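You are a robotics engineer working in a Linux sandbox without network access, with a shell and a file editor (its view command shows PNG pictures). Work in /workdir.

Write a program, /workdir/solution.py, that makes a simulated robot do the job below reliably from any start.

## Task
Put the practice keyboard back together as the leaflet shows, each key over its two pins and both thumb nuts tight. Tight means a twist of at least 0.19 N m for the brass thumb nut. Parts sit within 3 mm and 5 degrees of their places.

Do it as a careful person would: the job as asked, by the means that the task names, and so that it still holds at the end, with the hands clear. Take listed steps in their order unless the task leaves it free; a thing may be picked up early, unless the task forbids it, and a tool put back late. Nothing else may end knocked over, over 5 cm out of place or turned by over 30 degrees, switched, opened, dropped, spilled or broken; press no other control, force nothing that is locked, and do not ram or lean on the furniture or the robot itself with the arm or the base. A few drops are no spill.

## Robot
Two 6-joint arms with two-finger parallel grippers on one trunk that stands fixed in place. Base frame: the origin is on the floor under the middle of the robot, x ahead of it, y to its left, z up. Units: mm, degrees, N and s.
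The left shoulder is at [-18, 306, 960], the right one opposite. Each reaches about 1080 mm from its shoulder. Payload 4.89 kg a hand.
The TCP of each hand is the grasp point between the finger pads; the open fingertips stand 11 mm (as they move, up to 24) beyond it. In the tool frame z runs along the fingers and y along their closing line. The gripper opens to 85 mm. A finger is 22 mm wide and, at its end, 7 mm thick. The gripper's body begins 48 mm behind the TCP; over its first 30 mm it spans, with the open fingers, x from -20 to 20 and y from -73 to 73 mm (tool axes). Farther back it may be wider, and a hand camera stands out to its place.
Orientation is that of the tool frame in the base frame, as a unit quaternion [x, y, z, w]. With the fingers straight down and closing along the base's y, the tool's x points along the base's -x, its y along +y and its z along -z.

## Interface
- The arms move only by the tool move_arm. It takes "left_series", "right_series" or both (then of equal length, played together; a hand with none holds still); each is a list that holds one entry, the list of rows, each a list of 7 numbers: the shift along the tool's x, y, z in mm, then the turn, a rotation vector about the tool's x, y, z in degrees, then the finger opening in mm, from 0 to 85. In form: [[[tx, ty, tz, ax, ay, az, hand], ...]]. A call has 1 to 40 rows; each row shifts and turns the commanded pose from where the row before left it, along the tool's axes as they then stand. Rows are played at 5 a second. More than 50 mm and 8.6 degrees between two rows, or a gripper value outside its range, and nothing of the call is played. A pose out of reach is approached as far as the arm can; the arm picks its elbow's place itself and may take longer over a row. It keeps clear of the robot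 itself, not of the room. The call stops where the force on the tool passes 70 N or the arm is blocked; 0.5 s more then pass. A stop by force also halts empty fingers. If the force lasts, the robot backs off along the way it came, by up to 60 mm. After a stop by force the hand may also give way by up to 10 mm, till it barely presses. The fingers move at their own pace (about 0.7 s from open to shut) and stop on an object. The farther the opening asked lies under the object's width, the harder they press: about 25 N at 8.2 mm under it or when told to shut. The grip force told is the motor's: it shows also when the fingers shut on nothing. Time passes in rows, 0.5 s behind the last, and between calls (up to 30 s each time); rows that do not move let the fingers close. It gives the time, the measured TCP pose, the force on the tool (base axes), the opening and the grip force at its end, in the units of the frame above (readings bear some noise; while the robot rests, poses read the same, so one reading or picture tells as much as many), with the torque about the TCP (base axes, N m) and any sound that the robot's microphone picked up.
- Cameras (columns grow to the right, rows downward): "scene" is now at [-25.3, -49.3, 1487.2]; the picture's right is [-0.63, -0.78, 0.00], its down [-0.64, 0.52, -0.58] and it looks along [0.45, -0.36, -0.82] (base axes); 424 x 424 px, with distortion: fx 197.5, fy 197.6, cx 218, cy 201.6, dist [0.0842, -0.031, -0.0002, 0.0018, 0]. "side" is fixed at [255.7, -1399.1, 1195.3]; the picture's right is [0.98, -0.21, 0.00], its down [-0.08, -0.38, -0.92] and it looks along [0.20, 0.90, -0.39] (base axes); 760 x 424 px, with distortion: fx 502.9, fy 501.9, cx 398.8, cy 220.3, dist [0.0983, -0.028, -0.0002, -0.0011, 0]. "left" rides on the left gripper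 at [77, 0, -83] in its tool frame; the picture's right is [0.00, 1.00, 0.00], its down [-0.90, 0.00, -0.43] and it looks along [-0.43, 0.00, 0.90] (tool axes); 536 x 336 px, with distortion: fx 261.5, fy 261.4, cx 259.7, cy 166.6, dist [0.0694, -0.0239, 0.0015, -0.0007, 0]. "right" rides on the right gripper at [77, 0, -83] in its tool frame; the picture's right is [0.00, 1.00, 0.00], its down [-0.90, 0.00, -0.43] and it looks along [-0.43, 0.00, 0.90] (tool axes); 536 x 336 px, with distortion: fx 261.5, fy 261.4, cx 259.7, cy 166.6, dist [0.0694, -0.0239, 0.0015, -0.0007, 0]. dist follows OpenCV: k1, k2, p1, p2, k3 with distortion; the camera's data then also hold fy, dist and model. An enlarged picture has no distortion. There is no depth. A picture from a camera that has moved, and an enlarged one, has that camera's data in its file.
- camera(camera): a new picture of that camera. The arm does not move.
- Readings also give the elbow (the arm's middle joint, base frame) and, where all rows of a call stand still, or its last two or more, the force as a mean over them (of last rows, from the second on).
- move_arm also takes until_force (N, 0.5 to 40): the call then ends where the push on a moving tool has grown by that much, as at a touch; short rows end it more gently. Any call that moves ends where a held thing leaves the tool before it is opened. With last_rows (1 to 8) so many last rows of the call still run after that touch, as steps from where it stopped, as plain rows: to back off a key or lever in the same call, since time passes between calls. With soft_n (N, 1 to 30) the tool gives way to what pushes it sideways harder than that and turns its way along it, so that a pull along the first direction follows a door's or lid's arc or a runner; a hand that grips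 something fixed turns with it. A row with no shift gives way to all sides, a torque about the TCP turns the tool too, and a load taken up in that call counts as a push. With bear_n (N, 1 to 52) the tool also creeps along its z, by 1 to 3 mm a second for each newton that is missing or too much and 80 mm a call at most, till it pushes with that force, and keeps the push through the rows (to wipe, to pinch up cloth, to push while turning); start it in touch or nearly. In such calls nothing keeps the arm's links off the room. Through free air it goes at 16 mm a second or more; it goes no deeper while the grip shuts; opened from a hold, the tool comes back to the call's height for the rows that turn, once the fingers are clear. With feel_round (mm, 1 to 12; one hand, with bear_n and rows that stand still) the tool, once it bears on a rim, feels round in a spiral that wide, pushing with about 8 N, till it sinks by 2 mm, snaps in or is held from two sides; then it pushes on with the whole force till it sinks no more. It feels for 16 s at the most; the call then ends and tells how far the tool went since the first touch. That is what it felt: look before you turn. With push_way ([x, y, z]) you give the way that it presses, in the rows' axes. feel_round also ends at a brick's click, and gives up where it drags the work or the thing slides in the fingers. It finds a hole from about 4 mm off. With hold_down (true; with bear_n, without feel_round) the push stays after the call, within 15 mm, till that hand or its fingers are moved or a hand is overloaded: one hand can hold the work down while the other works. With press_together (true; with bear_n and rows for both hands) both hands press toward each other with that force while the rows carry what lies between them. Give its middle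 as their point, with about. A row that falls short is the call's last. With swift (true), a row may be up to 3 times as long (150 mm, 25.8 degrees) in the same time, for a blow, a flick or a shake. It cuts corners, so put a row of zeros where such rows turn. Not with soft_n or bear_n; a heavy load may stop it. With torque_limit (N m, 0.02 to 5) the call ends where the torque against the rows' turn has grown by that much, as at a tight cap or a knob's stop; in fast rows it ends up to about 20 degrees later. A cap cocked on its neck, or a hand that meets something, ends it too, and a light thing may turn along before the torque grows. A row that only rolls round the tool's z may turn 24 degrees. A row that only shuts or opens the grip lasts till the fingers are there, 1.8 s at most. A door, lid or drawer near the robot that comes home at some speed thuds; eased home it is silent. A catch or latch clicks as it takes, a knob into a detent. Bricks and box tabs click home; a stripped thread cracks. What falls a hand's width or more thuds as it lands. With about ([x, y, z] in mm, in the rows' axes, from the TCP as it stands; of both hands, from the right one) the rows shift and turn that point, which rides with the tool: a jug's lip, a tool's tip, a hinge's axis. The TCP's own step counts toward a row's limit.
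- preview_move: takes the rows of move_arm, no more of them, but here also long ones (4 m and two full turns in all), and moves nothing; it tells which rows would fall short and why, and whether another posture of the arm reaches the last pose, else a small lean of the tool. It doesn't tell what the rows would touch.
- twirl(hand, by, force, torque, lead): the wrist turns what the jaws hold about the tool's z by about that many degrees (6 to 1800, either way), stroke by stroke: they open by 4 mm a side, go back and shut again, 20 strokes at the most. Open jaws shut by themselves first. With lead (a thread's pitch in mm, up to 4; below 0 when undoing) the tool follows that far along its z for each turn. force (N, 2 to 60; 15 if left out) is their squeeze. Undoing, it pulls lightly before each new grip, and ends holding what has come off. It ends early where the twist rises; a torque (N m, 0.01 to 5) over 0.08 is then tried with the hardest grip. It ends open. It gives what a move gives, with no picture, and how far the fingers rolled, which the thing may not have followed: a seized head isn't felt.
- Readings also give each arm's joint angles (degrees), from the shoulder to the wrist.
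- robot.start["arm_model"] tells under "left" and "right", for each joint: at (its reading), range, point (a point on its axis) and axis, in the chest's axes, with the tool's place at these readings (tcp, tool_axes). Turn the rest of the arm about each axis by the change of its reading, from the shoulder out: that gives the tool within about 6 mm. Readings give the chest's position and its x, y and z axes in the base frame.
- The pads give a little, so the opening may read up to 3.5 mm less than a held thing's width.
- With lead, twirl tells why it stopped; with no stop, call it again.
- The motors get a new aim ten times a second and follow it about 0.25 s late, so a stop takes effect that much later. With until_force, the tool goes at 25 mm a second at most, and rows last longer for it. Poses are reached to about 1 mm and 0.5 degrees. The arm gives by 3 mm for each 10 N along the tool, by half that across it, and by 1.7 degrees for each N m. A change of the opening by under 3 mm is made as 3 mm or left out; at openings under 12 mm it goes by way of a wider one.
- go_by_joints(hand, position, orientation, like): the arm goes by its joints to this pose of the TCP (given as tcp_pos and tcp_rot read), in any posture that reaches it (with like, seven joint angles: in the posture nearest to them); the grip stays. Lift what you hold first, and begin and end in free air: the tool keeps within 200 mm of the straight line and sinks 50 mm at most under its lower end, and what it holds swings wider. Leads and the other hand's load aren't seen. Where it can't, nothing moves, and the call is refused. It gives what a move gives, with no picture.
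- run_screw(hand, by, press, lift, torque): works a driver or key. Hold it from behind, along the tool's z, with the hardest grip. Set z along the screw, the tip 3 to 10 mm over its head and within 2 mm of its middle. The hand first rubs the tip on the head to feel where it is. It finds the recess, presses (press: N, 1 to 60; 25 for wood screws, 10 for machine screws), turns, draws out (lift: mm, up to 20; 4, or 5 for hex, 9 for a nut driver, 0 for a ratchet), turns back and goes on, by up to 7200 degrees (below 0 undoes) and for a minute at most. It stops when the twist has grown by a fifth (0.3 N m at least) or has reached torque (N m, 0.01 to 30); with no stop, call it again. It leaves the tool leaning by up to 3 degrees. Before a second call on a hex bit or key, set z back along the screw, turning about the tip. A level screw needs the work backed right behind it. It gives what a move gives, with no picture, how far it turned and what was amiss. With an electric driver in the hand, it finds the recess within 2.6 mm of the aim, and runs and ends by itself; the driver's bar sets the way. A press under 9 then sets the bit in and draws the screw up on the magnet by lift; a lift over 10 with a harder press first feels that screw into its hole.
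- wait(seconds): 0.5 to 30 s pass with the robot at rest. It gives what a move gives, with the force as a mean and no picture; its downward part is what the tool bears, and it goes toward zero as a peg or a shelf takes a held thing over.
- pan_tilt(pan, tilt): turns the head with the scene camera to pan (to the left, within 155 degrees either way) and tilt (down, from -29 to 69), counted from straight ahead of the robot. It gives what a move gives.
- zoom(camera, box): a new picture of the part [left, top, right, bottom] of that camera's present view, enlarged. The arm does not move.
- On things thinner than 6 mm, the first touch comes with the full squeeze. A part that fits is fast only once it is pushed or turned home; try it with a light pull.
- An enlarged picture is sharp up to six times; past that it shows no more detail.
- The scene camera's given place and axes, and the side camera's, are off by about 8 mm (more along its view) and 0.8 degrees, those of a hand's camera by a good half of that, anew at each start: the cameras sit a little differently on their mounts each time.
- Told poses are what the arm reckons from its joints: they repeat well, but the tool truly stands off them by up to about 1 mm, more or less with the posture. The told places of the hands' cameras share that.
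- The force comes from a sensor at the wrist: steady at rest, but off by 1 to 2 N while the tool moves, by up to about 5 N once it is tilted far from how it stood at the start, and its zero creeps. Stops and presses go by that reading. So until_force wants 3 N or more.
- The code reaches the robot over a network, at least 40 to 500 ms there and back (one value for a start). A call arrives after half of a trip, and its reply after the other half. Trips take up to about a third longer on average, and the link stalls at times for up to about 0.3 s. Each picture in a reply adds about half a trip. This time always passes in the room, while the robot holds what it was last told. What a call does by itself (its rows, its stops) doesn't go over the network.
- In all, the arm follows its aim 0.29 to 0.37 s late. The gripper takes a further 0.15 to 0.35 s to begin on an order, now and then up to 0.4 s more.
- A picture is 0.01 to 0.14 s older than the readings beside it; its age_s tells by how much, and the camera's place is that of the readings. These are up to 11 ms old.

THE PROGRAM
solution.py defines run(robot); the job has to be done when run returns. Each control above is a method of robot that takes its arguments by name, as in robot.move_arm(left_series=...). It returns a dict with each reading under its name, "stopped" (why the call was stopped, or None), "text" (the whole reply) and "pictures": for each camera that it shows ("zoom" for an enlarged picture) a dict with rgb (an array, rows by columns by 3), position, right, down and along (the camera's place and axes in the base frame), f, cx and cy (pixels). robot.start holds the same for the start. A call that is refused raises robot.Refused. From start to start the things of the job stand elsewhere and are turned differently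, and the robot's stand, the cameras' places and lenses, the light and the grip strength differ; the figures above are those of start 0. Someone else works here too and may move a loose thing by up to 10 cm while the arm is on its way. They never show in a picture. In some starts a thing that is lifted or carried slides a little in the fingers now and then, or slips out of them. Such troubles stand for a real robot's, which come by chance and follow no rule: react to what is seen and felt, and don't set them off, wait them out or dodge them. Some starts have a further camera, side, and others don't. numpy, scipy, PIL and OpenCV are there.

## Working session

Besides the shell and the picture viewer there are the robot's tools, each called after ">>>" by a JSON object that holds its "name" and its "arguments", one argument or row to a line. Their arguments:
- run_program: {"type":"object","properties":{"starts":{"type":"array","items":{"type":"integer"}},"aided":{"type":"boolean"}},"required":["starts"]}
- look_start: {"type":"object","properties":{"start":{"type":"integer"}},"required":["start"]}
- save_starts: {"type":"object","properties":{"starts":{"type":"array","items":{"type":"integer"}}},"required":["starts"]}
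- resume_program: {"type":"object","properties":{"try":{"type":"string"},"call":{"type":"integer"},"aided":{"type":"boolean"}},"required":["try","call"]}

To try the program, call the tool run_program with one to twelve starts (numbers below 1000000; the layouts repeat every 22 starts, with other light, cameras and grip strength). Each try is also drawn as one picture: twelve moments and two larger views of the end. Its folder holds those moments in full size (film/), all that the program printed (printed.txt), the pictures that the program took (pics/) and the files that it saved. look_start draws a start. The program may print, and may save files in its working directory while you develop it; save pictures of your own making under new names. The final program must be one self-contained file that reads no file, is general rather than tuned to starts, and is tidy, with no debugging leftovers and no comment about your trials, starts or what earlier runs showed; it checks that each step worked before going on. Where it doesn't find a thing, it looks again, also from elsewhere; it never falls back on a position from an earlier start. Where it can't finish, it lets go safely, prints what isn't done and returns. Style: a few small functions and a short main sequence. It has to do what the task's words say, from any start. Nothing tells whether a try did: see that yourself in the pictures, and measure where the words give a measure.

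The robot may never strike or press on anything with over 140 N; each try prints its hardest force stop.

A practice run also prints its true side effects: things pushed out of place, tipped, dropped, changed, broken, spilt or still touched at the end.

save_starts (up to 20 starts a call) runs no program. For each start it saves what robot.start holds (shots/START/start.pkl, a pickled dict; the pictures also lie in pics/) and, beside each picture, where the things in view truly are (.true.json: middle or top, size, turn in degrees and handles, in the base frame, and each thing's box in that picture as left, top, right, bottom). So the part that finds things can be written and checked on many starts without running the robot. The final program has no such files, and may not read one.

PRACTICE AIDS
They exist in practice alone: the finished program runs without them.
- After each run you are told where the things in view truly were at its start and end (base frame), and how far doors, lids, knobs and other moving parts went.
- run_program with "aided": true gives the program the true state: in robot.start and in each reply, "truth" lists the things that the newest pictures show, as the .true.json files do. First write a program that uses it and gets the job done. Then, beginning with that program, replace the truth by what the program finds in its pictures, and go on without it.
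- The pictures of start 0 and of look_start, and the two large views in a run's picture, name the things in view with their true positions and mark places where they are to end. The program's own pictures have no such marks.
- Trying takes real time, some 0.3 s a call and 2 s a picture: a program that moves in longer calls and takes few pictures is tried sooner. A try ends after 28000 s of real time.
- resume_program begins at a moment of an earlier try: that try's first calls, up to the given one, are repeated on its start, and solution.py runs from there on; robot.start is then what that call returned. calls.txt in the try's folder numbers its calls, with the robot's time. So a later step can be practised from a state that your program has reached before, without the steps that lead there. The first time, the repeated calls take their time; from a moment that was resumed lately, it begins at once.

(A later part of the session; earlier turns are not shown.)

```bash
cd /workdir && ls && wc -l src/* && cat src/i_act.py
```

```text
__pycache__
bak
cal
keep035
keep036
pics
runs
shots
solution.py
src
start0
tools
view
   96 src/a_core.py
  140 src/b_shapes.py
  195 src/c_arm.py
   30 src/d_mat.py
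  119 src/e_fit.py
  155 src/f_find.py
  230 src/g_plan.py
  252 src/h_look.py
  293 src/i_act.py
   52 src/x_dev.py
   24 src/y_main.py
 1586 total
# ---------------------------------------------------------------- handling parts

def settle(arm, goal):
    """Corrects the aim for what the arm stands off it, on the way to a goal nearby."""
    return arm.aim @ inv(arm.pose) @ goal


def feel_to(arm, *poses, force=5, step=2):
    """Moves gently until the hand is there or touches something."""
    stopped = arm.move(poses, step=step, until_force=force)
    if stopped and 'force' not in stopped:
        raise Trouble(f'the {arm.name} arm was {stopped}')


def close_on(arm, goal, grip, shape):
    """Brings the open fingers round a part and shuts them."""
    feel_to(arm, settle(arm, goal), step=3)
    LOG('   down', to_six(inv(goal) @ arm.pose))
    if norm((arm.pose - goal)[:3, 3]) > 3.5:
        arm.barred.append(goal)
        raise Trouble(f'the fingers met something on their way to the {shape.name}')
    arm.go(arm.aim, opening=0)
    LOG('   closed', arm.width, arm.force)
    if abs(arm.width - grip.width) > 3.5:
        raise Trouble(f'the fingers missed the {shape.name}')
    arm.held = Thing(shape, grip.held)


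def let_go(arm, play):
    arm.held = None
    arm.move([arm.aim], opening=arm.width + play, rest=2)


def pick(bench, thing, plan):
    arm, part, grip, play = plan
    travel(bench, arm, part.pose @ grip.pose, grip.span + play)
    arm.go(shift(z=45) @ part.pose @ grip.pose, rest=2)
    view = arm.look()
    support, seen = fit(part, [view], (1.5, 1.5, 0.7, 0.3, 0.3, 0.7), bench.things(but=thing))
    LOG('pregrasp', arm.name, grip.about, play, round(support, 2), to_six(inv(part.pose) @ seen.pose), keep=[view], things=[seen])
    if support < 0.4:
        raise Trouble(f'the {thing.shape.name} is no longer where it was')
    arm.go(shift(z=25) @ seen.pose @ grip.pose, rest=1)
    close_on(arm, seen.pose @ grip.pose, grip, thing.shape)
    bench.loose.remove(thing)
    rise(arm, step=20)


def put_down(bench, arm, roll):
    """Lays the held part on a free place of the mat. Where it touches down too early, it tries another place."""
    taken = []
    for _ in range(3):
        part = plan_put_down(bench, arm, roll, taken)
        goal = part.pose @ inv(arm.held.pose)
        travel(bench, arm, goal)
        feel_to(arm, settle(arm, goal), force=4, step=4)
        LOG('put down', to_six(inv(goal) @ arm.pose), apply(inv(bench.mat), part.middle))
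        if arm.pose[2, 3] < goal[2, 3] + 8:
            break
        taken.append(part)
    let_go(arm, 10)
    bench.loose.append(part)
    rise(arm, step=20)


def turn_over(bench, arm, roll):
    """The other hand takes the held part by an end, rolls it upright and hands it back."""
    helper, shape = bench.other(arm), arm.held.shape
    before, after, hold, regrip = plan_turn_over(bench, arm, roll)
    travel(bench, arm, before @ inv(arm.held.pose))
    arm.go(before @ inv(arm.held.pose), rest=2)
    taking = see_held(arm, arm.look()).pose @ hold.pose
    cruise(helper, taking @ shift(z=-BACK_OFF), hold.width + 18)
    helper.go(taking @ shift(z=-BACK_OFF), taking @ shift(z=-30), step=25, rest=2)
    close_on(helper, taking, hold, shape)
    let_go(arm, 16)
    arm.go(shift(*after[:3, 2] * 70) @ arm.aim, step=20)
    helper.go(*helper.route(helper.aim, after @ hold.pose), rest=2)
    taking = helper.pose @ hold.held @ regrip.pose
    arm.go(*arm.route(arm.aim, taking @ shift(z=-70)), taking @ shift(z=-25), opening=regrip.width + 18, rest=2)
    close_on(arm, taking, regrip, shape)
    let_go(helper, 16)
    helper.go(helper.aim @ shift(z=-BACK_OFF), step=25)


def drag(bench, thing, arm, start, end):
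    travel(bench, arm, end, 0)
    arm.go(shift(z=30) @ end, shift(z=12) @ start, step=20, rest=2)
    feel_to(arm, settle(arm, shift(z=-4) @ start), force=3, step=1)
    LOG('drag', to_six(inv(start) @ arm.pose), arm.force)
    arm.go(end @ inv(start) @ arm.aim, step=4, bear_n=4, push_way=(-arm.aim[2, :3]).tolist())
    LOG('dragged', to_six(inv(end) @ arm.pose), arm.force)
    rise(arm, step=20)
    bench.loose.remove(thing)
    search_near(bench, thing.middle)


def lay_ready(bench, thing):
    """Lays a part that is too far off, hemmed in or not upright where it can be taken to its seat.
    If it can't be lifted, a part that is in the way is moved instead, or else it is drawn nearer."""
    neighbours = sorted((other for other in bench.loose if other is not thing and other.gap(thing) < 20), key=thing.gap)
    for part in [thing] + neighbours:
        plan = plan_lift(bench, part)
        if plan:
            arm, roll = plan.arm, roll_of(part.pose)
            pick(bench, part, plan)
            if roll and part.shape in (NUT, RAIL):
                return put_down(bench, arm, roll * 0.55)
            if roll:
                turn_over(bench, arm, roll)
            return put_down(bench, arm, 0)
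    plan = plan_drag(bench, thing)
    if not plan:
        bench.lift_bars()
        raise Trouble(f'the fingers cannot get at the {thing.shape.name}')
    return drag(bench, thing, *plan)


def recover(bench):
    """After a mishap: takes the hands clear, finds the key frame again, lays down what a hand still holds,
    and looks at what lies where it happened."""
    place = min((arm.pose[:3, 3] for arm in bench.arms), key=lambda point: point[2])
    for arm in sorted(bench.arms, key=lambda arm: (arm.held is not None, -arm.pose[2, 2])):
        other = bench.other(arm)
        arm.move([arm.aim], rest=3)
        if arm.opening == 0 and (arm.width < 4 or other.held or not arm.held):
            let_go(arm, 8)
        if not arm.held and norm((arm.pose - other.pose)[:3, 3]) < 200:
            arm.go(arm.aim @ shift(z=-BACK_OFF), step=15)
        rise(arm, step=10)
    seek_frame(bench)
    for arm in bench.arms:
        if arm.held:
            put_down(bench, arm, roll_of(arm.pose @ arm.held.pose))
    search_near(bench, place)


def persist(bench, step, *details):
    """Repeats a step until it is done, recovering from mishaps. Tells whether it got done."""
    troubled = False
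    bench.lift_bars()
    for _ in range(DEV.get('tries', 14)):
        try:
            if troubled:
                recover(bench)
            troubled = False
            if step(bench, *details):
                return True
        except (Trouble, bench.robot.Refused) as trouble:
            print(f'Mishap: {trouble}.')
            LOG('TROUBLE', trouble, [apply(inv(bench.frame), a.pose[:3, 3]) for a in bench.arms if a.held])
            troubled = True
    return False


# ---------------------------------------------------------------- assembling

def line_up(bench, arm, over):
    """Steers the held part to a pose over the frame, until a picture of both shows it there."""
    allowed = np.array((0.35, 0.35, 1.5) if arm.held.shape is NUT else (0.6, 0.8, 2.0))
    for attempt in range(8):
        view = arm.look()
        part = see_held(arm, view)
        see_frame(bench, [view], [part])
        goal = min(twins(Thing(part.shape, bench.frame @ over)), key=lambda twin: angle(twin[:3, 0], part.pose[:3, 0]))
        miss = apply(inv(goal), part.corners) - part.shape.corners
        LOG('   miss', abs(miss).max(0))
        if (abs(miss) < allowed * max(1.0, attempt / 2.5)).all():
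            return
        square = (np.ptp(miss, axis=0) < allowed * 1.2).all()
        step = shift(*goal[:3, :3] @ -(miss.min(0) + miss.max(0)) / 2) if square else goal @ inv(part.pose)
        arm.go(step @ arm.aim, step=12, rest=2)
    raise Trouble(f'the {arm.held.shape.name} could not be lined up')


def lower_on(bench, arm, seat, way, drop):
    """Lowers the held part over its pins. Where it meets something, it goes back up and tries a little aside."""
    height = way[0][2] + 4
    for x, y in ((0, 0), (0, 0), (0.5, 0), (-0.5, 0), (0, 0.7), (0, -0.7)):
        line_up(bench, arm, shift(x, y, height) @ seat)
        over, low_enough = arm.aim, arm.pose[2, 3] - height + max(drop + 1.5, min(7.5, way[0][2] / 2))
        feel_to(arm, *(shift(*bench.frame[:3, :3] @ (point - height * UP)) @ over for point in way + [drop * UP]))
        LOG('lowered', round(low_enough - arm.pose[2, 3], 1), 'drop', drop, arm.force)
        if arm.pose[2, 3] > low_enough and arm.held.shape is NUT:
            arm.move([arm.aim], rest=2, bear_n=4, feel_round=4)
            LOG('felt', round(low_enough - arm.pose[2, 3], 1))
        if arm.pose[2, 3] < low_enough:
            return
        arm.go(shift(z=3) @ over, step=8, rest=2)
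    raise Trouble(f'the {arm.held.shape.name} does not go over its pins')


def is_bare(pose, views):
    """Whether the white keys show all along where a black key's cap should hide them.
    A bare slot is as dark as the key, and a part of the cap may glint."""
    view = max(views, key=lambda view: abs(unit(apply(inv(pose), view.pose[:3, 3]))[0]))
    spots = [[(x, y, z) for y in range(-24, 37, 12)] for x, z in ((-3.2, 31), (3.2, 31), (-13, 20), (13, 20))]
    light = view.colours(view.project(apply(pose, spots + [[(x, -42, 20) for x in (-9, -7, -5, 5, 7, 9)]]))).mean(2)
    return (light[:2].max(0) > 0.7 * light[2:].max(0)).all()


def is_seated(bench, shape, seat):
    """Looks, each time from another angle, whether a part lies on its seat, and if so counts it to the keyboard."""
    lean = (-12, 0, 12)[bench.attempts % 3]
    views = close_views(bench, arm_at_frame(bench), Thing(shape, bench.frame @ seat), Thing(FRAME, bench.frame), lean)
    see_frame(bench, views)
    support, seen = best(fit(Thing(shape, bench.frame @ shift(z=z) @ seat), views, (1, 1, 3, 2, 1, 0.5), bench.keyboard(), 2)
                         for z in (0, 6))
    off = inv(bench.frame @ seat) @ seen.pose
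    miss = apply(off, shape.corners) - shape.corners
    LOG('seated', round(support, 2), to_six(off), abs(miss).max(0), shape is BLACK and is_bare(bench.frame @ seat, views), keep=views, things=[seen])
    if (support < 0.5 or norm(miss[:, :2].mean(0)) > 3 or abs(miss[:, 2]).max() > 5
            or shape is BLACK and is_bare(bench.frame @ seat, views)):
        return False
    bench.add_seated(Thing(shape, seat @ from_six(to_six(off) * (1, 1, 0, 0, 0, 1))))
    return True


def carry_to_seat(bench, thing, seat, way, plan, goal, drop):
    pick(bench, thing, plan)
    bench.attempts += 1
    travel(bench, plan.arm, goal)
    lower_on(bench, plan.arm, seat, way, drop)
    let_go(plan.arm, 4)
    rise(plan.arm, step=20)


def assemble(bench, shape, seat, way):
    """Does the next thing that a step of the leaflet needs. Tells whether its part is seated."""
    if bench.attempts and is_seated(bench, shape, seat):
        middle = apply(bench.frame @ seat, shape.middle)
        bench.loose = [part for part in bench.loose if part.shape is not shape or norm((part.middle - middle)[:2]) > 15]
        return True
    thing = locate(bench, shape)
    plan = not roll_of(thing.pose) and plan_transfer(bench, thing, seat)
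    if plan:
        carry_to_seat(bench, thing, seat, way, *plan)
    else:
        lay_ready(bench, thing)
    return False


def surround(bench, nut):
    """Brings the open fingers of an arm round a nut on its stud. Gives that arm."""
    thing, grip = Thing(NUT, bench.frame @ nut.pose), cheapest_first(top_grips(NUT))[0][0]
    arm = arm_for(bench, thing.middle, bench.seeing())
    part = way_in(arm, thing, grip, 14, bench.furniture(), 1.5)
    if not part:
        bench.lift_bars()
        raise Trouble('the fingers cannot get at the thumb nut')
    travel(bench, arm, part.pose @ grip.pose, grip.width + 14)
    arm.go(shift(z=15) @ part.pose @ grip.pose, step=10, rest=2)
    view, on_frame = arm.look(), inv(bench.frame) @ part.pose
    see_frame(bench, [view])
    support, seen = fit(Thing(NUT, bench.frame @ on_frame), [view], (0.3, 0.3, 0.7, 0.05, 0.05, 0.05))
    LOG('  nut', round(support, 2), nut.pose[2, 3].round(1), to_six(inv(bench.frame) @ seen.pose), keep=[view], things=[seen])
    if support < 0.35:
        raise Trouble('the thumb nut does not show on its stud')
    feel_to(arm, settle(arm, seen.pose @ grip.pose), step=3)
    return arm


def greatest_twist(arm):
    """Turns a nut on in small steps, till it resists firmly or the pads slide. Gives the greatest twist that it took."""
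    arm.go(arm.aim @ turn(z=-30))
    zero = np.mean([arm.robot.wait(seconds=0.5)[arm.name + '_moment'][2] for _ in range(4)])
    arm.go(arm.aim, opening=0)
    twists, greatest = [0.0], 0.0
    for _ in range(30):
        arm.go(arm.aim @ turn(z=2))
        twists.append(arm.reply[arm.name + '_moment'][2] - zero)
        greatest = max(greatest, np.mean(twists[-2:]), twists[-1] - 0.03)
        if greatest > FIRM or greatest > TIGHT > twists[-1]:
            break
    LOG('TWIST', round(greatest, 3), round(zero, 3), arm.reply[arm.name + '_gripper_force'], np.array(twists))
    let_go(arm, 12)
    return greatest


def tighten(bench, nut):
    """Gives a nut a round of strokes and counts its turns. Tells whether it has run down its thread and is tight."""
    arm, per_degree = surround(bench, nut), THREAD_PITCH / 360
    stopped = arm.twirl(by=min(800, round((nut.pose[2, 3] - THREAD_END) / per_degree) + 100), lead=THREAD_PITCH, torque=FIRM)
    LOG('TWIRL', arm.reply['fingers rolled'])
    height = nut.pose[2, 3] - abs(arm.reply['fingers rolled']) * per_degree
    nut.pose = at_height(nut.pose, max(height, THREAD_END))
    if height > THREAD_END + 1.5 * ('torque' in (stopped or '')):
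        return False
    twist = greatest_twist(surround(bench, nut))
    print(f'A thumb nut took a twist of {twist:.2f} N m.')
    return twist > TIGHT
```

```bash
cd /workdir; cat tools/final.py; cat tools/ed.py
```

```text
033: 11/12 DONE, 74 failed (rail not found) (src = bak/v7)
leaflet now fitted (422 wide, shifts per layout); grip force 21..42 N. 034: dev 96,118,100,104,101,109 (src = bak/v8)
034: 6/6 DONE
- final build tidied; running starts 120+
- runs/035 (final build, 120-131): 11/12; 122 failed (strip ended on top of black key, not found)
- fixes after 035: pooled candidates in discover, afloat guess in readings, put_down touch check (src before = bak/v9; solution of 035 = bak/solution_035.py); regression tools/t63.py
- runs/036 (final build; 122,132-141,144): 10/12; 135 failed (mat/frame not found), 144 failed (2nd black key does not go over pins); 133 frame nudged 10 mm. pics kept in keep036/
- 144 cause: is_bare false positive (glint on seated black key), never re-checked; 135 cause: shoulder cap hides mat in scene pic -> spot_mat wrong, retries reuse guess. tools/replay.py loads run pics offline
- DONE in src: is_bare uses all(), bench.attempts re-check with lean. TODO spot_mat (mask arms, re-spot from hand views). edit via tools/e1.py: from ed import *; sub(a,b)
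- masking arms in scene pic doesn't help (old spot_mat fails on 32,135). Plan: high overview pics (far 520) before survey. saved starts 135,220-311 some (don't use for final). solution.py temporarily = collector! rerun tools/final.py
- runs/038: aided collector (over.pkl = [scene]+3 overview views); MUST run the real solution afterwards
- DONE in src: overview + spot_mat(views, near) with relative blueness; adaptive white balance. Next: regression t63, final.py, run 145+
import glob,re
# builds the finished solution.py: src without the development lines
s=''.join(open(f).read() for f in sorted(glob.glob('/workdir/src/*.py')) if 'x_dev' not in f)
s=''.join(l for l in s.splitlines(True) if not re.search(r'^\s*LOG\(|# DEV|grip\.about =|thing\.score =',l))
s=s.replace("DEV.get('tries', 14)","14").replace('dev_bench','Bench').rstrip()+'\n'
assert 'DEV' not in s and 'LOG' not in s
compile(s,'solution.py','exec');open('/workdir/solution.py','w').write(s)
import glob
def sub(a,b):
    hits=[f for f in glob.glob('/workdir/src/*.py') if a in open(f).read()]
    assert len(hits)==1,(a,hits)
    s=open(hits[0]).read(); assert s.count(a)==1
    open(hits[0],'w').write(s.replace(a,b))
```

```bash
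cd /workdir && cat src/a_core.py src/c_arm.py src/y_main.py
```

```text
"""Puts the practice keyboard back together in the order of its leaflet.

Lengths are in mm and angles in degrees. A pose is a 4 x 4 matrix in the base frame.
Things are found by fitting the edges of their shapes to the hand cameras' pictures.
"""
import functools
import itertools
from collections import Counter, namedtuple
from contextlib import suppress

import cv2
import numpy as np
from scipy import ndimage
from scipy.optimize import least_squares
from scipy.spatial.transform import Rotation

inv = np.linalg.inv
norm = np.linalg.norm


class Trouble(Exception):
    """A step did not work out."""


class OutOfReach(Trouble):
    """An arm fell short of its goal."""


# ---------------------------------------------------------------- poses

def shift(x=0.0, y=0.0, z=0.0):
    pose = np.eye(4)
    pose[:3, 3] = x, y, z
    return pose


def turn(x=0.0, y=0.0, z=0.0):
    pose = np.eye(4)
    pose[:3, :3] = cv2.Rodrigues(np.radians([x, y, z]).astype(float))[0]
    return pose


def from_six(six):
    return shift(*six[:3]) @ turn(*six[3:6])


def to_six(pose):
    return np.r_[pose[:3, 3], Rotation.from_matrix(pose[:3, :3]).as_rotvec(degrees=True)]


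def apply(pose, points):
    return np.asarray(points, float) @ pose[:3, :3].T + pose[:3, 3]


def unit(vectors):
    return vectors / np.maximum(norm(vectors, axis=-1, keepdims=True), 1e-9)


def heading(vector):
    return np.degrees(np.arctan2(vector[1], vector[0]))


def angle(a, b):
    return np.degrees(np.arccos(np.clip(unit(np.asarray(a, float)) @ unit(np.asarray(b, float)), -1, 1)))


def at_height(pose, z):
    return shift(z=z - pose[2, 3]) @ pose


def corners(boxes):
    """The corners of boxes given as (x0, x1, y0, y1, z0, z1)."""
    return np.array([c for b in boxes for c in itertools.product(b[0:2], b[2:4], b[4:6])], float)


def to_walls(points, boxes):
    """The way from each point to the boxes' low and high walls, by axis, box and point."""
    walls, points = np.asarray(boxes, float).T.copy()[..., None], points.T.copy()[:, None]
    return walls[0::2] - points, walls[1::2] - points


def distance(points, boxes):
    """Each point's distance from the nearest box; below zero inside it."""
    low, high = to_walls(points, boxes)
    out = np.maximum(low, -high)
    return (norm(np.maximum(out, 0), axis=0) + np.minimum(out.max(0), 0)).min(0)


def blocked(points, eye, boxes, grow):
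    """Which points the boxes, grown all round, hide from the eye."""
    low, high = to_walls(points, boxes)
    ray = (eye - points + 1e-9).T.copy()[:, None]
    a, b = (low - grow) / ray, (high + grow) / ray
    return (np.maximum(np.minimum(a, b).max(0), 0) < np.minimum(np.maximum(a, b).min(0), 1)).any(0)


# ---------------------------------------------------------------- arms and cameras

UP = np.array([0.0, 0.0, 1.0])
DOWN = turn(y=180)
CAMERA = shift(77, 0, -83) @ turn(y=-25.4) @ turn(z=90)
WIDE_OPEN = 85.0
MAT_HEIGHT = 759.0
CRUISE = MAT_HEIGHT + 95


def tip_reach(opening):
    """How far the fingertips stand beyond the TCP."""
    return np.sqrt(58.0 ** 2 - (opening / 2 - 5) ** 2) - 33.7


def hand_boxes(opening):
    """Pads, finger backs, linkage, body and camera, in the tool's axes."""
    y, z = opening / 2, tip_reach(opening)
    side = [(-11, 11, y, y + 7, z - 38, z), (-8, 8, y + 7, y + 13.5, z - 38, z - 6.5),
            (-18, 18, max(y - 8, min(y, 13)), y + 33, z - 56, z - 39), (-19, 19, min(y, 13), 65 + y / 4, -90, z - 56)]
    other = [(x0, x1, -y1, -y0, z0, z1) for x0, x1, y0, y1, z0, z1 in side]
    return side + other + [(-20, 20, -15, 15, -90, -50), (-40, 40, -40, 40, -200, -90), (40, 100, -16, 16, -125, -80)]


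class View:
    """An enlarged picture, with the camera that took it."""

    def __init__(self, picture, arm=None):
        self.rgb = picture['rgb'].astype(np.float32)
        self.f, self.centre = picture['f'], np.array([picture['cx'], picture['cy']])
        self.size = np.array(self.rgb.shape[1::-1])
        self.told = shift(*picture['position'])
        axes = np.column_stack([picture[k] for k in ('right', 'down', 'along')])
        self.told[:3, :3] = Rotation.from_matrix(axes).as_matrix()
        self.mount = arm.mount if arm else np.eye(4)
        self.tool = arm.pose if arm else None
        self.fingers = [hand_boxes(arm.width + 6 * (k % 4 > 1))[k] for k in range(8)] if arm else None

    @property
    def pose(self):
        return self.told @ self.mount

    def project(self, points):
        pose = self.pose
        local = (points - pose[:3, 3]) @ pose[:3, :3]
        return local[..., :2] / np.maximum(local[..., 2:], 1.0) * self.f + self.centre

    def shows(self, points):
        """Which points lie in the picture and not behind the fingers."""
        pixels = self.project(points)
        inside = ((pixels > 2) & (pixels < self.size - 3)).all(1)
        if self.fingers and inside.any():
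            back = inv(self.tool)
            inside[inside] = ~blocked(apply(back, points[inside]), apply(back, self.pose[:3, 3]), self.fingers, 0.8)
        return inside

    def colours(self, pixels):
        flat = pixels.reshape(len(pixels), -1, 2).astype(np.float32)
        found = cv2.remap(self.rgb, flat, None, cv2.INTER_LINEAR, borderMode=cv2.BORDER_REPLICATE)
        return found.reshape(*pixels.shape[:-1], 3)


class Arm:
    """One arm with its gripper and camera. `aim` is the commanded pose, `pose` the measured one,
    `held` the part in the fingers, in the tool's axes, and `barred` the goals that it lately could not get to."""

    def __init__(self, robot, name):
        self.robot, self.name = robot, name
        self.side = 1.0 if name == 'left' else -1.0
        self.base = np.add(robot.start['arm_model'][name]['point'][0], robot.start['chest position'])
        self.lens = robot.start['pictures'][name]
        self.mount, self.calibrated, self.held, self.barred = np.eye(4), False, None, []
        self.read(robot.start)
        self.aim, self.opening = self.pose.copy(), min(self.width, WIDE_OPEN)

    def read(self, reply):
        self.pose = shift(*reply[self.name + '_tcp_pos'])
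        self.pose[:3, :3] = Rotation.from_quat(reply[self.name + '_tcp_rot']).as_matrix()
        self.width = reply[self.name + '_width']
        self.force = np.array(reply.get(self.name + '_mean force', reply[self.name + '_force']))
        self.reply = reply

    def posture(self, pose):
        """The span from shoulder to wrist, the wrist's two last angles, and the wrist's two joints."""
        mirror = np.array([1.0, -self.side, 1.0])
        y, z = pose[:3, 1] * mirror * -self.side, pose[:3, 2] * mirror
        wrist = (pose[:3, 3] - self.base) * mirror - 242 * z
        pan = np.arctan2(wrist[1], wrist[0]) - np.arcsin(min(1.0, 134 / norm(wrist[:2])))
        across = np.array([-np.sin(pan), np.cos(pan), 0.0])
        link = unit(np.cross(z, across))
        inner = wrist - 100 * link
        span = norm(inner) * np.sign(np.cross(inner, across)[2] - 60)
        roll = np.degrees(np.arctan2(link @ y, across @ y / max(norm(np.cross(z, across)), 1e-6)))
        return span, angle(z, -across), roll, np.array([wrist, inner]) * mirror + self.base

    def reaches(self, pose):
        span, bend, roll, _ = self.posture(pose)
        barred = any(norm((pose - goal)[:2, 3]) < 40 and norm(to_six(inv(goal) @ pose)[3:]) < 20 for goal in self.barred)
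        return 135 < span < 808 and 25 < bend < 155 and abs(roll) < 171 and not barred

    def raised(self, pose):
        """The pose, lifted till the hand and what it holds are over everything on the mat."""
        points = np.vstack([corners(hand_boxes(0))] + ([self.held.corners] if self.held else []))
        return shift(z=max(0.0, CRUISE - apply(pose, points)[:, 2].min())) @ pose

    def drawn_out(self, pose):
        """The pose, shifted till the hand is far enough from the shoulder to turn freely."""
        out = (self.posture(pose)[3][0] - self.base) * (1, 1, 0)
        return shift(*unit(out) * max(0.0, 350 - norm(out))) @ pose

    def route(self, start, goal):
        """Poses from the start to the goal, round the shoulder and within the wrist's roll."""
        poses = [start]
        swing = np.cross(start[:3, 2], goal[:3, 2])
        swing = unit(swing) * angle(start[:3, 2], goal[:3, 2])
        rolls = self.posture(start)[2], self.posture(goal)[2]
        ends = start[:3, 3] - self.base, goal[:3, 3] - self.base
        nearest = min(norm(ends[0][:2]), norm(ends[1][:2]), 380)
        for t in np.linspace(0, 1, 13)[1:-1]:
            place = (1 - t) * ends[0] + t * ends[1]
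            place[:2] *= max(1.0, nearest / norm(place[:2]))
            pose = turn(*swing * t) @ start
            pose[:3, 3] = place + self.base
            missing = (1 - t) * rolls[0] + t * rolls[1] - self.posture(pose)[2]
            poses.append(pose @ turn(z=-self.side * missing))
        return poses + [goal]

    def way_to(self, goal):
        """Poses toward the goal that stay over everything on the mat."""
        return [self.raised(pose) for pose in self.route(self.drawn_out(self.aim), self.drawn_out(goal)) + [goal]]

    def rows(self, poses):
        return [[*to_six(inv(a) @ b).round(4).tolist(), self.opening] for a, b in zip(poses, poses[1:])]

    def has_way(self, goal):
        """Asks the robot whether the arm gets to the goal and a little beyond it, once the other arm is out of the way."""
        beyond = shift(*unit((self.base - goal[:3, 3]) * (1, 1, 0)) * 10 - 3 * UP) @ goal
        rows = self.rows([self.aim, *self.way_to(goal), beyond])
        text = self.robot.preview_move(**{self.name + '_series': [rows]})['text']
        if 'fall short' in text and 'other arm' not in text:
            LOG('   no way', text[-150:])
            self.barred.append(goal)
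        return self.reaches(goal)

    def move(self, poses, opening=None, step=40.0, rest=0, **options):
        """Goes through the poses in even rows. Tells why it was stopped, if it was."""
        self.opening = self.opening if opening is None else float(np.clip(opening, 0, WIDE_OPEN))
        poses = [self.aim] + list(poses)
        legs = [to_six(inv(a) @ b) for a, b in zip(poses, poses[1:])]
        marks = np.cumsum([0] + [max(norm(leg[:3]) / step, norm(leg[3:]) / 8, 1e-6) for leg in legs])
        stops = []
        for at in np.interp(np.linspace(0, marks[-1], int(np.ceil(marks[-1])) + 1), marks, range(len(marks))):
            k = min(int(at), len(legs) - 1)
            stops.append(poses[k] @ from_six(legs[k] * (at - k)))
        stops += stops[-1:] * rest
        rows = self.rows(stops)
        for first in range(0, len(rows), 40):
            self.read(self.robot.move_arm(**{self.name + '_series': [rows[first:first + 40]]}, **options))
            self.aim = self.pose.copy() if 'bear_n' in options else stops[min(first + 40, len(rows))]
            stalled = norm((self.aim - self.pose)[:3, 3]) > 10 and not self.reply['stopped']
            if stalled or 'out of reach' in self.reply['text']:
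                self.aim = self.pose.copy()
                self.barred.append(poses[-1])
                raise OutOfReach(f'the {self.name} arm fell short of its goal')
            if self.reply['stopped']:
                self.aim = self.pose.copy()
                if "row's line" in self.reply['stopped']:
                    self.aim[:3, :3] = min(stops, key=lambda stop: norm((stop - self.pose)[:3, 3]))[:3, :3]
                break
        return self.reply['stopped']

    def go(self, *poses, **options):
        """A move through free air."""
        stopped = self.move(poses, **options)
        if stopped:
            raise Trouble(f'the {self.name} arm was {stopped}')

    def twirl(self, **options):
        self.read(self.robot.twirl(hand=self.name, **options))
        self.aim, self.opening = self.pose.copy(), self.width
        return self.reply['stopped']

    def look(self, points=None):
        """A picture of the whole view, or enlarged round the given points."""
        size = np.array(self.lens['rgb'].shape[1::-1])
        low, high = np.zeros(2), size
        if points is not None:
            local = apply(inv(self.pose @ CAMERA @ self.mount), points)
            pixels = local[:, :2] / np.maximum(local[:, 2:], 1.0) * self.lens['f'] + [self.lens['cx'], self.lens['cy']]
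            low = np.clip(pixels.min(0) - 12, 0, size - 40)
            high = np.clip(pixels.max(0) + 12, low + 40, size)
        reply = self.robot.zoom(camera=self.name, box=[int(v) for v in (*low, *high)])
        return View(reply['pictures']['zoom'], self)


def withdraw(bench):
    """Lays down what a hand still holds and takes both hands clear of the work."""
    if any(arm.opening == 0 for arm in bench.arms):
        with suppress(Trouble, bench.robot.Refused):
            recover(bench)
    for arm in bench.arms:
        with suppress(Trouble, bench.robot.Refused):
            park(arm)


def run(robot):
    bench, nuts = dev_bench(robot), [Thing(NUT, start) for start in THREAD_STARTS]
    try:
        look_over(bench)
        if all(persist(bench, assemble, *step) for step in STEPS):
            nuts = [nut for nut in nuts if not persist(bench, tighten, nut)]
    except (Trouble, robot.Refused) as trouble:
        print(f'Stopped: {trouble}.')
    except Exception: return LOG(traceback.format_exc()[-700:])  # DEV
    withdraw(bench)
    left = [f'seating the {shape.name}' for shape, _, _ in STEPS[len(bench.seated):]]
    left += ['tightening a thumb nut'] * len(nuts)
    LOG('STOPPED' if left else 'DONE')
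    print(f'Not done: {", ".join(left)}.' if left else 'The keyboard is together and both thumb nuts are tight.')
```

```bash
cd /workdir && grep -h TWIST runs/*/log.txt 2>/dev/null | cut -c1-300 | tail -30; grep -n "FIRM\b\|TIGHT" src/*.py | head
```

```text
[949|1385|2271] TWIST 0.305 -0.02 26.2 [0.   0.32 0.29]
[986|1588|2933] TWIST 0.232 -0.028 26.0 [0.   0.25 0.22 0.19]
[836|1324|2227] TWIST 0.392 -0.002 31.6 [0.   0.03 0.32 0.46]
[877|1537|2903] TWIST 0.42 0.005 31.5 [ 0.    0.08  0.02 -0.01 -0.14  0.07  0.34  0.49]
[1182|1492|2372] TWIST 0.378 0.008 28.3 [0.   0.44 0.31]
[1222|1698|3023] TWIST 0.39 0.01 28.6 [ 0.    0.   -0.02 -0.09  0.15  0.37  0.41]
[1277|1438|2450] TWIST 0.418 0.028 32.1 [0.   0.34 0.49]
[1313|1638|3092] TWIST 0.452 0.018 31.9 [0.   0.43 0.47]
[965|1299|2242] TWIST 0.457 0.023 41.8 [0.   0.47 0.45]
[1001|1502|2907] TWIST 0.445 0.02 41.6 [0.   0.37 0.52]
[937|1219|2067] TWIST 0.282 0.018 38.7 [ 0.    0.17  0.15  0.09  0.03 -0.01 -0.08 -0.11  0.18  0.38]
[973|1412|2704] TWIST 0.402 0.012 38.7 [0.   0.28 0.53]
[1075|1224|2122] TWIST 0.315 -0.01 35.1 [0.   0.32 0.31]
[1111|1421|2776] TWIST 0.438 -0.012 35.0 [0.   0.38 0.49]
[1140|1599|2482] TWIST 0.345 -0.01 39.2 [ 0.    0.04 -0.07  0.22  0.47]
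[1176|1806|3102] TWIST 0.498 0.002 40.2 [0.   0.49 0.51]
[2200|1882|2913] TWIST 0.385 0.02 30.4 [ 0.   -0.09  0.08  0.29  0.48]
[2237|2083|3475] TWIST 0.245 0.01 29.6 [0.   0.25 0.24 0.19]
[1174|1549|2228] TWIST 0.342 0.008 30.2 [0.   0.37]
[1222|1761|2970] TWIST 0.415 -0.005 30.0 [ 0.    0.2   0.21  0.18  0.15  0.12  0.08  0.06  0.03 -0.01 -0.07 -0.06  0.15  0.29  0.45]
[1632|2103|2665] TWIST 0.325 0.025 39.2 [0.   0.35]
[1676|2319|3370] TWIST 0.422 0.018 39.2 [ 0.    0.19  0.15  0.13  0.1   0.04  0.02 -0.06  0.08  0.24  0.45]
[1236|1335|1978] TWIST 0.335 0.015 40.9 [ 0.   -0.1   0.01  0.22  0.36]
[1272|1532|2626] TWIST 0.37 0.02 40.3 [0.   0.31 0.4 ]
[1117|1332|1864] TWIST 0.388 -0.028 32.0 [0.   0.42]
[1153|1531|2543] TWIST 0.308 -0.018 31.7 [0.   0.19 0.34]
[1382|2111|3597] TWIST 0.332 0.008 43.7 [0.   0.36]
[1419|2325|4253] TWIST 0.215 0.025 44.1 [0.   0.23 0.21 0.15]
[1106|1672|2302] TWIST 0.56 -0.02 42.7 [0.   0.59]
[1142|1882|2952] TWIST 0.348 -0.017 42.2 [0.   0.14 0.38]
src/b_shapes.py:124:FIRM, TIGHT = 0.28, 0.2  # N m: the twist aimed at, and the 0.19 asked for plus the sensor's noise
src/i_act.py:273:        if greatest > FIRM or greatest > TIGHT > twists[-1]:
src/i_act.py:283:    stopped = arm.twirl(by=min(800, round((nut.pose[2, 3] - THREAD_END) / per_degree) + 100), lead=THREAD_PITCH, torque=FIRM)
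src/i_act.py:291:    return twist > TIGHT
```

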